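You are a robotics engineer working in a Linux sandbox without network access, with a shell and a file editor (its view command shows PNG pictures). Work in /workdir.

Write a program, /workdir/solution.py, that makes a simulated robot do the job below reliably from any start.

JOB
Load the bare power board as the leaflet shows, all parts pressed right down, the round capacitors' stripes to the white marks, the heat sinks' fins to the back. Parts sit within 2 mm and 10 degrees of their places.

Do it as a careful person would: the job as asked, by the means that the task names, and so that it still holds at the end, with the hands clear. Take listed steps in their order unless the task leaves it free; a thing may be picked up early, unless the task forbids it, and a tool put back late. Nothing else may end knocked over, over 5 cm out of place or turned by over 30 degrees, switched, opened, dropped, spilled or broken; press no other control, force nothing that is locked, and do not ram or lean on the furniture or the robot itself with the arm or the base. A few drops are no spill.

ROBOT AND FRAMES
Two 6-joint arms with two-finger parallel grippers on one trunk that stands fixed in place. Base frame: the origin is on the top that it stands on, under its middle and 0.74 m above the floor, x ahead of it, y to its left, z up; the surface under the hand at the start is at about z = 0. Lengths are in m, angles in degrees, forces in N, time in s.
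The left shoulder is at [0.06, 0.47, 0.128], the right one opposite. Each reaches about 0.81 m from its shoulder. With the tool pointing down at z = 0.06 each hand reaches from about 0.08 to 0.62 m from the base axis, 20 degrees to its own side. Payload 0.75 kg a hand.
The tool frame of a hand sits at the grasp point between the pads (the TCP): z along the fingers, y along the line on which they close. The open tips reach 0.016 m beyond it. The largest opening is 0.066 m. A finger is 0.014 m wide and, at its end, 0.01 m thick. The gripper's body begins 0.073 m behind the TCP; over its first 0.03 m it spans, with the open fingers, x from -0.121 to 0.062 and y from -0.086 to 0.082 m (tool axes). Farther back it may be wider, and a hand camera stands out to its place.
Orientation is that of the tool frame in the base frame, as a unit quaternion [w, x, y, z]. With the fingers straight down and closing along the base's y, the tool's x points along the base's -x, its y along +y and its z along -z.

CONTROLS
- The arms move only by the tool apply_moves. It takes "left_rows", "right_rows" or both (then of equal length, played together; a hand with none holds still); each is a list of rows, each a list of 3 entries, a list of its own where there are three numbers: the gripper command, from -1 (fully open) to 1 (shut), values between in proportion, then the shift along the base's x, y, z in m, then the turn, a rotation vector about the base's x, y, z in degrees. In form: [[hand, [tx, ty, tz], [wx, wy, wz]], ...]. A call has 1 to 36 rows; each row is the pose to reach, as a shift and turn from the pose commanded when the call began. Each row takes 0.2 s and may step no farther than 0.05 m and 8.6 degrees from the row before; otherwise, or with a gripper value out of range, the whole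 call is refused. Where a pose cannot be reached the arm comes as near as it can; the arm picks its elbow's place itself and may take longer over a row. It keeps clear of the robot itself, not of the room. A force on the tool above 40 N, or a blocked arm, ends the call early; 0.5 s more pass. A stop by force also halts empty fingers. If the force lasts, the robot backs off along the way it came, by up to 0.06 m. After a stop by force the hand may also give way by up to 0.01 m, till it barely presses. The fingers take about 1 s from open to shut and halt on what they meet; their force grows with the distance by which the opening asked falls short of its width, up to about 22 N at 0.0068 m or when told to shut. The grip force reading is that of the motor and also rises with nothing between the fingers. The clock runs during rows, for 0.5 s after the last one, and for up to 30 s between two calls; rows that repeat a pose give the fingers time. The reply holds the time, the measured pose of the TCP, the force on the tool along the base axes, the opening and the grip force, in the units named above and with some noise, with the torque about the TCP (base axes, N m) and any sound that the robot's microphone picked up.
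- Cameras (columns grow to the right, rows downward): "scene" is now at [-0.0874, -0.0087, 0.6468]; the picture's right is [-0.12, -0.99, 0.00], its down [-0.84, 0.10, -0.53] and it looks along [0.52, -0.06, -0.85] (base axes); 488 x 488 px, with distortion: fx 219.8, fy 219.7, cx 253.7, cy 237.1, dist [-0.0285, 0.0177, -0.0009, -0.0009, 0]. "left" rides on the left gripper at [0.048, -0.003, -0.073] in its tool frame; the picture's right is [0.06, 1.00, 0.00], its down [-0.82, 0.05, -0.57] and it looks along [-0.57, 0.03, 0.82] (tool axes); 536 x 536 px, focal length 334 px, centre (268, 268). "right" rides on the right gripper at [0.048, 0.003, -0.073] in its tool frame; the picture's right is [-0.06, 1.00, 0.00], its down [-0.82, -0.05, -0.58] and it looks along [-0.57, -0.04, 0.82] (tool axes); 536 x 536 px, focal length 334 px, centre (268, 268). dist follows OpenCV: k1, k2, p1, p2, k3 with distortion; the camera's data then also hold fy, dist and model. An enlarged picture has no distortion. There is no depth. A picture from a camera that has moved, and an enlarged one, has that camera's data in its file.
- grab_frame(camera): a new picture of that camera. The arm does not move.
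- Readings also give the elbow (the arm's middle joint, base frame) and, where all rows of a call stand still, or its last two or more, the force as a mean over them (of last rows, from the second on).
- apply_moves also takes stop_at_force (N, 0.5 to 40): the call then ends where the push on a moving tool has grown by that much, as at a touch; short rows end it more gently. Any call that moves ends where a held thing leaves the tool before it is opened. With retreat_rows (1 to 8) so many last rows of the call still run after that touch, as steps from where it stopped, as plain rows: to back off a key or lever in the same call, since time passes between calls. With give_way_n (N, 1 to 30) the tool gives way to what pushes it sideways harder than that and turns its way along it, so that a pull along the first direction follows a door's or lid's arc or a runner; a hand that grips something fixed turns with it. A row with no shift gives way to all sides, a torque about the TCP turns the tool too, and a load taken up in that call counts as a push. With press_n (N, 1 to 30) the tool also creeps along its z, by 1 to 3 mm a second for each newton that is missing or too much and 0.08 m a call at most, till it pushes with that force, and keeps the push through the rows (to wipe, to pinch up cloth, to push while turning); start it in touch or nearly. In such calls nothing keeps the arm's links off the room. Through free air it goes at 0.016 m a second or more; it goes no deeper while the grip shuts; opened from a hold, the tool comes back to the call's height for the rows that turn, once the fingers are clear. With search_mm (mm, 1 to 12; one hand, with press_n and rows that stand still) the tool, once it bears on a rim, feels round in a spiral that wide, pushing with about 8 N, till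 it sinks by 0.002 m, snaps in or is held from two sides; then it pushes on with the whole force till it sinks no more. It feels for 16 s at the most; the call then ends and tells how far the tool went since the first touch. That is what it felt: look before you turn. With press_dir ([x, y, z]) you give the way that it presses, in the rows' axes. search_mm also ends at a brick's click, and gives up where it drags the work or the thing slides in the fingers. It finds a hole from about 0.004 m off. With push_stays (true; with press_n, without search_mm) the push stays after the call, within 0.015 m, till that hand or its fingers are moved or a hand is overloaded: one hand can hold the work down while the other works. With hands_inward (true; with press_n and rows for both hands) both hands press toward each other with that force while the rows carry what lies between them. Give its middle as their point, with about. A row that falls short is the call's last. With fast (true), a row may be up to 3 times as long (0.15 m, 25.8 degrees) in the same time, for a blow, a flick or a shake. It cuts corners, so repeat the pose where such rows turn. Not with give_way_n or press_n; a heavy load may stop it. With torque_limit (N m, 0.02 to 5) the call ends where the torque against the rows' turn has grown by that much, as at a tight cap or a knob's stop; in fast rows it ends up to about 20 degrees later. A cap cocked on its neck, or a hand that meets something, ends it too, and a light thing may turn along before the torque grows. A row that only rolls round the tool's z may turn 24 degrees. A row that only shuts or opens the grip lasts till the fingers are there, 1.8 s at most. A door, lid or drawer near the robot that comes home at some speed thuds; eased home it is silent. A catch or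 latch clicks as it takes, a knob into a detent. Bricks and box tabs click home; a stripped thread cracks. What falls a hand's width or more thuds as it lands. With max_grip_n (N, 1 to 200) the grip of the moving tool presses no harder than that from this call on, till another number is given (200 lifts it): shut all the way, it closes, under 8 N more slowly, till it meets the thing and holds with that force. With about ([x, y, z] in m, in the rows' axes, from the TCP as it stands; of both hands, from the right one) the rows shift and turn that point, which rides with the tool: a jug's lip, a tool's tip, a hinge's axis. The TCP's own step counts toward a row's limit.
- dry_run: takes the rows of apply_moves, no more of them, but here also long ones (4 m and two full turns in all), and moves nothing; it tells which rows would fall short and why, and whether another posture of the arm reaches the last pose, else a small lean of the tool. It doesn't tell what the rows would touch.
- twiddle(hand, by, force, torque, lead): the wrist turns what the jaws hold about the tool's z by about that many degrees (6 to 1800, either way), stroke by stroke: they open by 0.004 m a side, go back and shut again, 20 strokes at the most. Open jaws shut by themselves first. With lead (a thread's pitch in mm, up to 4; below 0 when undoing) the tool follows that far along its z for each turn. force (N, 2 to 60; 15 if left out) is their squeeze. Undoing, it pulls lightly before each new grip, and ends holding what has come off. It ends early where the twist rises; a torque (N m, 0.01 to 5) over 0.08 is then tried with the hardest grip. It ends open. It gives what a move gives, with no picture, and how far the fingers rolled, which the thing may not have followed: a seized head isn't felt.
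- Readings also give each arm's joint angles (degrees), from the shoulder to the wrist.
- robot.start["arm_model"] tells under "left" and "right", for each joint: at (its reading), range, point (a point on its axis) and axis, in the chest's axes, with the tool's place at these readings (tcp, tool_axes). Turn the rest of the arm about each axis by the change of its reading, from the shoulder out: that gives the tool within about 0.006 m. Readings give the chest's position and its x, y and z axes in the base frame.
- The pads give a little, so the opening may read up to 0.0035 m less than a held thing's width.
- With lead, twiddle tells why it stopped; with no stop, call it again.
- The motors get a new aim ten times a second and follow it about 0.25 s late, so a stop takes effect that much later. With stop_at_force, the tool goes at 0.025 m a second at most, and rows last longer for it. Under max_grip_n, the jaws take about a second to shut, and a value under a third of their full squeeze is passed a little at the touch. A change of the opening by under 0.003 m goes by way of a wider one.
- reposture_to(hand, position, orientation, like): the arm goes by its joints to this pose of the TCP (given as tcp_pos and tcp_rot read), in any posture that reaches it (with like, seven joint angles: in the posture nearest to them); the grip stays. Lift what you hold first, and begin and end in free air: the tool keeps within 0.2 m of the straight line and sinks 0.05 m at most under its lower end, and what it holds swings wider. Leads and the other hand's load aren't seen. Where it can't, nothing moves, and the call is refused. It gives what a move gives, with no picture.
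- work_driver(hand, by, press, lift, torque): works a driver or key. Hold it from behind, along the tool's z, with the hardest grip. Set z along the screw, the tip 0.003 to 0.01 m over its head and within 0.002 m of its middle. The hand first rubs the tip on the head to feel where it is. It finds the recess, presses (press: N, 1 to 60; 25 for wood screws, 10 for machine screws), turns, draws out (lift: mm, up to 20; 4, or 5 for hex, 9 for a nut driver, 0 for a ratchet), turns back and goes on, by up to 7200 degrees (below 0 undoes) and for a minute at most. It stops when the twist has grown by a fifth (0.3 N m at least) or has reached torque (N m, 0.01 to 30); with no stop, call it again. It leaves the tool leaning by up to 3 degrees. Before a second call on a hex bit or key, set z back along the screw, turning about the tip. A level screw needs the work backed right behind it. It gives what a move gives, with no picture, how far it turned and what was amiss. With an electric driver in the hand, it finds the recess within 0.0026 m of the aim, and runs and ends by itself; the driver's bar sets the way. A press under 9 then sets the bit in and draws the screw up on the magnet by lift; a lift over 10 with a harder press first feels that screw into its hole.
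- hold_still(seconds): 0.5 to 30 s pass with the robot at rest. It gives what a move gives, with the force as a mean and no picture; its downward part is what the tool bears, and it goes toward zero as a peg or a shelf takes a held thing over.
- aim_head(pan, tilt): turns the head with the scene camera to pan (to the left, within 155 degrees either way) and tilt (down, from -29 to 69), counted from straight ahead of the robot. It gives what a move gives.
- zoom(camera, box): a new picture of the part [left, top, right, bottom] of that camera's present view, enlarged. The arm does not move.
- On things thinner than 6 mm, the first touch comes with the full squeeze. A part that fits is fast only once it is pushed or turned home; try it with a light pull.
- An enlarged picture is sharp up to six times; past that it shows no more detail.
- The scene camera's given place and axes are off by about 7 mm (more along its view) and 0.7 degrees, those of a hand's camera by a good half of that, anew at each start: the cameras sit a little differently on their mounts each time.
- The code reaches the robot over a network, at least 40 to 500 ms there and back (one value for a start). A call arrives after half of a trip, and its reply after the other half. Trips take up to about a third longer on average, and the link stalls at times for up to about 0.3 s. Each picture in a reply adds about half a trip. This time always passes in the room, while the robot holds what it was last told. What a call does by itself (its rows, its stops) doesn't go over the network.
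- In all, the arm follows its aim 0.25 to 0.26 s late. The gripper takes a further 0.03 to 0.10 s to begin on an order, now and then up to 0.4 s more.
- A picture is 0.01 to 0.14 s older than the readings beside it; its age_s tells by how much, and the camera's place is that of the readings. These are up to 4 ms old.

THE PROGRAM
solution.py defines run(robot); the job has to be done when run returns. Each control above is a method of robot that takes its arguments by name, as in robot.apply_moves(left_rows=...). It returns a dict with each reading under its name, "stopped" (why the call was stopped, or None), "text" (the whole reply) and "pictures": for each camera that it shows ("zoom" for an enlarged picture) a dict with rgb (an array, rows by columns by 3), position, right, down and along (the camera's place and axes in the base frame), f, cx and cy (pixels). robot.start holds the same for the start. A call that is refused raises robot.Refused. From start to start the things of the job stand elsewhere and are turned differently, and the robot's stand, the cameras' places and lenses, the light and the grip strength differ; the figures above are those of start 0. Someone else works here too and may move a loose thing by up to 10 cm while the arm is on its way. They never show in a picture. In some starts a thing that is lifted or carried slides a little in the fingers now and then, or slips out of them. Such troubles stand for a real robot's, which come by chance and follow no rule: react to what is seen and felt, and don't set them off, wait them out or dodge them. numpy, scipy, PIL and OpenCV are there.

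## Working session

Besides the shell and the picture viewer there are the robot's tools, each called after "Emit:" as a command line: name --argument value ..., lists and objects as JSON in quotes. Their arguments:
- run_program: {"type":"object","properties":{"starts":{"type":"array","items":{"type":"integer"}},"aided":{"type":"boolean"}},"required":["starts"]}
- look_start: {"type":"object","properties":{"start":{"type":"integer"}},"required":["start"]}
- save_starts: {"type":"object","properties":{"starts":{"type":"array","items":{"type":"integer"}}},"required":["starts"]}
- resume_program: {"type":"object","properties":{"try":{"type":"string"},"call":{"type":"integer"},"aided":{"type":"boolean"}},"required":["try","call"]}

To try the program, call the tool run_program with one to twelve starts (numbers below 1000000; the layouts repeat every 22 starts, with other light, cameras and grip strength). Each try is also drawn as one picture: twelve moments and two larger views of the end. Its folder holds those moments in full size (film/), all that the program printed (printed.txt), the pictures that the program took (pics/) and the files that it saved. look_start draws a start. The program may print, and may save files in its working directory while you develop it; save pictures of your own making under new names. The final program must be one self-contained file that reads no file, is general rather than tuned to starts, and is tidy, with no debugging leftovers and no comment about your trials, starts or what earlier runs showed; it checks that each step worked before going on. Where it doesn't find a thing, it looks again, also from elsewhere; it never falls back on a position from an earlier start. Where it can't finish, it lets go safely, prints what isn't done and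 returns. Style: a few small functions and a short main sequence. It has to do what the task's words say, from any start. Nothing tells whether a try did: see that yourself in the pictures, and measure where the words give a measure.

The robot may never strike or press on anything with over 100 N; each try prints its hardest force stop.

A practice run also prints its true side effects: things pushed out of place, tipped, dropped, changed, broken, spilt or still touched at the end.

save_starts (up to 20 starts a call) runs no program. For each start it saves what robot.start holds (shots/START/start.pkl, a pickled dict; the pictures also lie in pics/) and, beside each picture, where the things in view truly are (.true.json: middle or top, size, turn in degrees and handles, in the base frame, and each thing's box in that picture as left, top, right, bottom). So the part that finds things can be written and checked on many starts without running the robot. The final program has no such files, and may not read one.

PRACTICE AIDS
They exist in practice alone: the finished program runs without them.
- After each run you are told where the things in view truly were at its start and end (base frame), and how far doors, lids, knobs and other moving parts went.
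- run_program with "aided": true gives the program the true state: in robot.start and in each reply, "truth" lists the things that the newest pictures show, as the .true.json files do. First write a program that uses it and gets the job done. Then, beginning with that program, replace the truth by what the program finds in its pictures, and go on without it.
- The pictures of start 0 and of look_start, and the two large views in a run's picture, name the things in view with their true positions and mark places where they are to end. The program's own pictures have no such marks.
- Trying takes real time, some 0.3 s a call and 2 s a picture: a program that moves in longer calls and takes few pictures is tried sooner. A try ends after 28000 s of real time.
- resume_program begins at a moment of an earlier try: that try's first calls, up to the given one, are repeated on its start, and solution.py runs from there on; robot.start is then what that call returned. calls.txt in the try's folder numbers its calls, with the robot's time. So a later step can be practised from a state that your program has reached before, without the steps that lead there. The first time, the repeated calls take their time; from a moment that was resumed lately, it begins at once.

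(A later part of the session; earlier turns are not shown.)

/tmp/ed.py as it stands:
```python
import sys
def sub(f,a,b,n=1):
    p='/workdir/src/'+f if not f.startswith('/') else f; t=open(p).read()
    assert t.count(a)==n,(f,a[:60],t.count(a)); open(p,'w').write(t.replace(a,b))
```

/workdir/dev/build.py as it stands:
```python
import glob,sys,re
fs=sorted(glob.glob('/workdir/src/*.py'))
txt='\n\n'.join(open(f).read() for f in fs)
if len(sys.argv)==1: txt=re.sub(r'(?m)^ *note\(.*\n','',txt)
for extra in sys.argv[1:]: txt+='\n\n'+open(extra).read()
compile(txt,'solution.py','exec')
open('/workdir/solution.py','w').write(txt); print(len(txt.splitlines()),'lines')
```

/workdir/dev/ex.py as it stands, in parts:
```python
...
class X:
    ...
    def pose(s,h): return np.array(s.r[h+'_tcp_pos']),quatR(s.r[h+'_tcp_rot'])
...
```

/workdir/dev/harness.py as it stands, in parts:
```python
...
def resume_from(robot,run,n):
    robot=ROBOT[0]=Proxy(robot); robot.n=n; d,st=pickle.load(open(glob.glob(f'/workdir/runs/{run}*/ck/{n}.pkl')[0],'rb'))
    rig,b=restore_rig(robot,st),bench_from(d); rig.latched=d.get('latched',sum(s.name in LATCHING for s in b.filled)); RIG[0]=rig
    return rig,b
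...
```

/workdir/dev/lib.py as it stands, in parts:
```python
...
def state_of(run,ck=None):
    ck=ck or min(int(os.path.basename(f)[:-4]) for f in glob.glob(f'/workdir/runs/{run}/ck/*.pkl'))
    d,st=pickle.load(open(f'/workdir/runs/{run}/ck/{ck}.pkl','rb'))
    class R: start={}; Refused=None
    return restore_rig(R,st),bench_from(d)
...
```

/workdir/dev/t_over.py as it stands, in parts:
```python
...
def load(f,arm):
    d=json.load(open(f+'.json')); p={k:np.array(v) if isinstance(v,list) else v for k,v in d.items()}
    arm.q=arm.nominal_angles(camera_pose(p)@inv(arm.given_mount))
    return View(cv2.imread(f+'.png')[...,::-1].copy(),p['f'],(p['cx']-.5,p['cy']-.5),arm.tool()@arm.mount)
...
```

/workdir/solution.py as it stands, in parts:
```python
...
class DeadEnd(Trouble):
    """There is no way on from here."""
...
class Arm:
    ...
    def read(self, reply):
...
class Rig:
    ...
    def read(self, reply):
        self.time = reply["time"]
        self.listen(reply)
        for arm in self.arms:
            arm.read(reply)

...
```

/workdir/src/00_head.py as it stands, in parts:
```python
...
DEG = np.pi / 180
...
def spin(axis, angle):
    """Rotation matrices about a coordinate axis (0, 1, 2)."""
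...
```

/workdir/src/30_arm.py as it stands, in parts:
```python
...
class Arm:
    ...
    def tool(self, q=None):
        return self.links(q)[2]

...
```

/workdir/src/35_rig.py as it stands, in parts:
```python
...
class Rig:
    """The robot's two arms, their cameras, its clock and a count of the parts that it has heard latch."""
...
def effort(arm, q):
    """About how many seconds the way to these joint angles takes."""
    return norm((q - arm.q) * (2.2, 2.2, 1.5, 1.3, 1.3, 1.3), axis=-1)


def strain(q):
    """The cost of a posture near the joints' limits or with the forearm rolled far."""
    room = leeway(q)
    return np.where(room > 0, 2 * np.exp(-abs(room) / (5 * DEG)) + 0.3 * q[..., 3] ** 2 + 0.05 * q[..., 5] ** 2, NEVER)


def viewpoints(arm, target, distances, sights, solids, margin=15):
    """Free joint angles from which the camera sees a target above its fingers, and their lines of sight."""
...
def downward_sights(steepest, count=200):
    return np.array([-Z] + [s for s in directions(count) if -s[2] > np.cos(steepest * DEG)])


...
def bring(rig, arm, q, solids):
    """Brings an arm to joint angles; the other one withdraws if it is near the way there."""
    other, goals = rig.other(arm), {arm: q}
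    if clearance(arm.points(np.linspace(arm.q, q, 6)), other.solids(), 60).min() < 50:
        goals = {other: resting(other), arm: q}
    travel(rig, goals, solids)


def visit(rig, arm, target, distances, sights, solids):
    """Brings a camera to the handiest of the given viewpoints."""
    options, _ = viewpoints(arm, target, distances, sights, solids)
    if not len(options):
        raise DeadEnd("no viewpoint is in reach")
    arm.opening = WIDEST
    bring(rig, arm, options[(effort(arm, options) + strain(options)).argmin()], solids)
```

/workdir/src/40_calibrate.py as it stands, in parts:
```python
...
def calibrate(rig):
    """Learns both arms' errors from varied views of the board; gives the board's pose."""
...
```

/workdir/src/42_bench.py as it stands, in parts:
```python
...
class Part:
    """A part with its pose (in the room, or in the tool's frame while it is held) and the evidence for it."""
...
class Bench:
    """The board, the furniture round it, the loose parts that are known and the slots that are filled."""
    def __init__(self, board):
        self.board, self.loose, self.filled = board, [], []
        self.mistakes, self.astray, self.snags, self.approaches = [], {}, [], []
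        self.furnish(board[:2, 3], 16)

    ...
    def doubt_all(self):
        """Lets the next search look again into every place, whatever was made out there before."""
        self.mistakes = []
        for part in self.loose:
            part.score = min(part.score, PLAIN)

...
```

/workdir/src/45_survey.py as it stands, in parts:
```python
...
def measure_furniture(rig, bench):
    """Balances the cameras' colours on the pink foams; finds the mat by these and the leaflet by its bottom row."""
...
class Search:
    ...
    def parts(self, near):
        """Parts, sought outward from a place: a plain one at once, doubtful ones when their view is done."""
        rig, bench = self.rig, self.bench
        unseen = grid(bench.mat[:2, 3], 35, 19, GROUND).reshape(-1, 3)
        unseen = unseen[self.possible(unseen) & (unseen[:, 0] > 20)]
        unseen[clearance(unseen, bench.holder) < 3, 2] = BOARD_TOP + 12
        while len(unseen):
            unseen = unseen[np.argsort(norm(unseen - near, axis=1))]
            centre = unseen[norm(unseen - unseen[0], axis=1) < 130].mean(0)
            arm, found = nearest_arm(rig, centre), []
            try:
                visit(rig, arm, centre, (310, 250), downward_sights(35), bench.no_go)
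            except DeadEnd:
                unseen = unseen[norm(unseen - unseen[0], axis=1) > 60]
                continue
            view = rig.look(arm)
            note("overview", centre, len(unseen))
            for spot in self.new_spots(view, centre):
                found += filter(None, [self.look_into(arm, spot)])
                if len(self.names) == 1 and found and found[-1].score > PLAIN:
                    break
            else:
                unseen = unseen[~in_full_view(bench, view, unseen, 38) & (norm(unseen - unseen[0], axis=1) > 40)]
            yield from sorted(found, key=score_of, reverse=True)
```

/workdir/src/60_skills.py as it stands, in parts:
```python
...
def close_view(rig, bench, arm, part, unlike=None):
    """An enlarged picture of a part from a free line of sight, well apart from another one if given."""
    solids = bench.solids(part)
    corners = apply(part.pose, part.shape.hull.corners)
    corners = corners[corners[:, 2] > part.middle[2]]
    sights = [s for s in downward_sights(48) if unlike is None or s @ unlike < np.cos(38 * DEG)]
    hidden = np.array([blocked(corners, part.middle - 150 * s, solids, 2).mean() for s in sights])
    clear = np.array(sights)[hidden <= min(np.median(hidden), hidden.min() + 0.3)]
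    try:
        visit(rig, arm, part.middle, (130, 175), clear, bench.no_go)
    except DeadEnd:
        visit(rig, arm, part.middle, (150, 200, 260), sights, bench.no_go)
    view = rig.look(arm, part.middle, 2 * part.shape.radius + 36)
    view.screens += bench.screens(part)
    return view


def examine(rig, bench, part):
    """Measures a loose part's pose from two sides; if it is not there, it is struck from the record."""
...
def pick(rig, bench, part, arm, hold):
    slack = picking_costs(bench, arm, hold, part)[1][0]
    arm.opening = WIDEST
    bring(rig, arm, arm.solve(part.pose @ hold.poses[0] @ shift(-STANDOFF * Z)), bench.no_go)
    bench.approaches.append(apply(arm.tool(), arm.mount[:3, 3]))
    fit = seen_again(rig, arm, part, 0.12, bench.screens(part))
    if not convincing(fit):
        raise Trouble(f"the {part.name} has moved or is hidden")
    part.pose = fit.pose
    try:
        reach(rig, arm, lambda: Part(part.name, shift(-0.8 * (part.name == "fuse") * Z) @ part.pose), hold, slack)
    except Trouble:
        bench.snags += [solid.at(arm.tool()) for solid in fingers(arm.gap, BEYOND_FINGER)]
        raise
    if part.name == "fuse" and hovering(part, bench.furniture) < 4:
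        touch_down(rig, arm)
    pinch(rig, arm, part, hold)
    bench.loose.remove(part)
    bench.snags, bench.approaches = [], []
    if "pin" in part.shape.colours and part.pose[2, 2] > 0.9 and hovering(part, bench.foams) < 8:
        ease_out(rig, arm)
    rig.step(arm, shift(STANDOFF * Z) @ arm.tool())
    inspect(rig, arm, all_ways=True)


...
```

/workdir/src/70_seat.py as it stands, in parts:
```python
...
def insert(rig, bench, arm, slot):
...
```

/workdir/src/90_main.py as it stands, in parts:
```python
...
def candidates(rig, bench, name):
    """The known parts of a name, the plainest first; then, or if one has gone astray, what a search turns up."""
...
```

View /workdir/runs/035_start198/film.png

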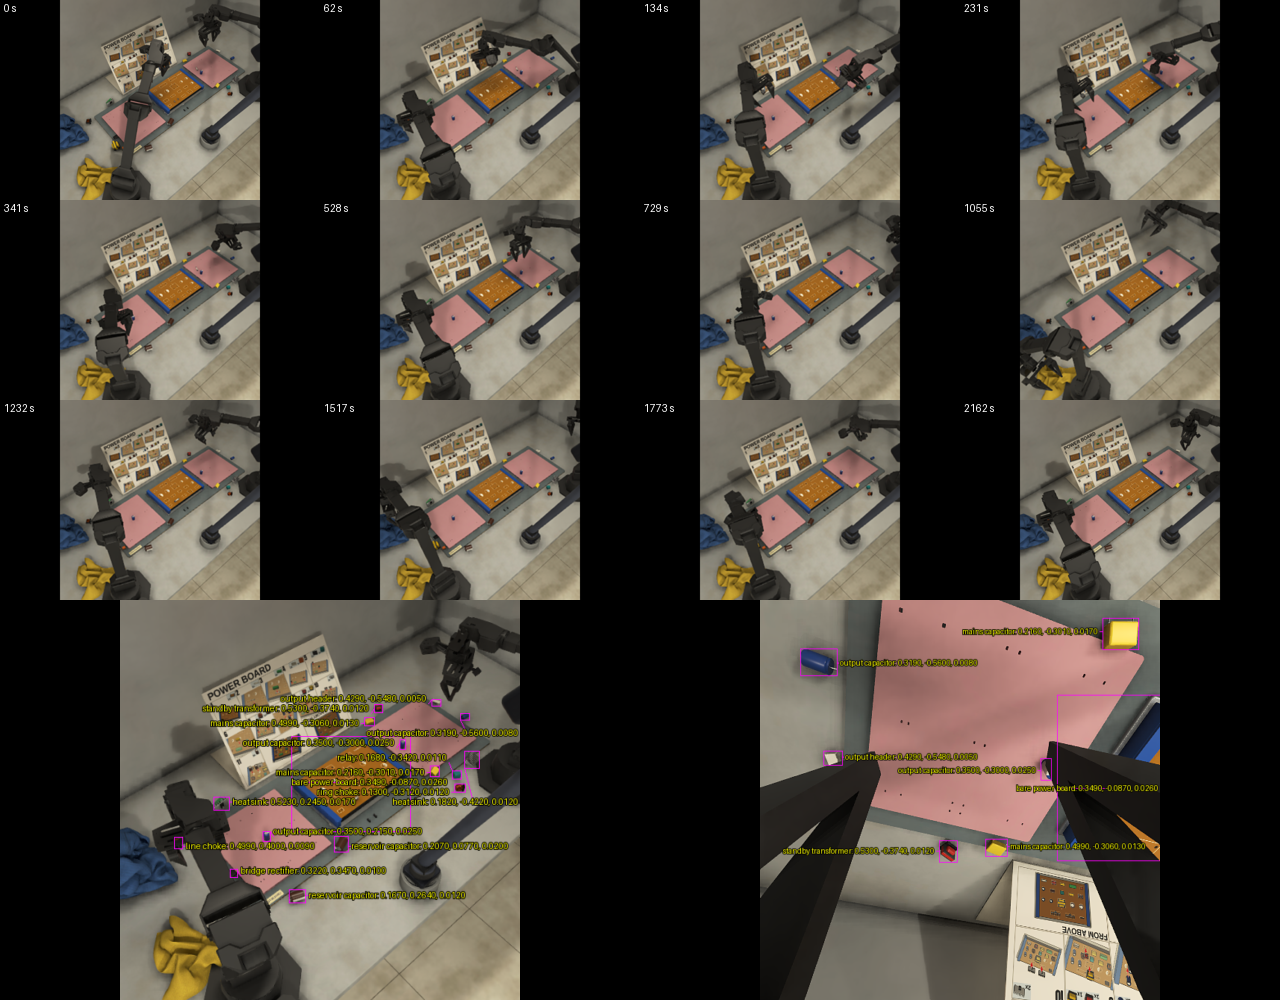

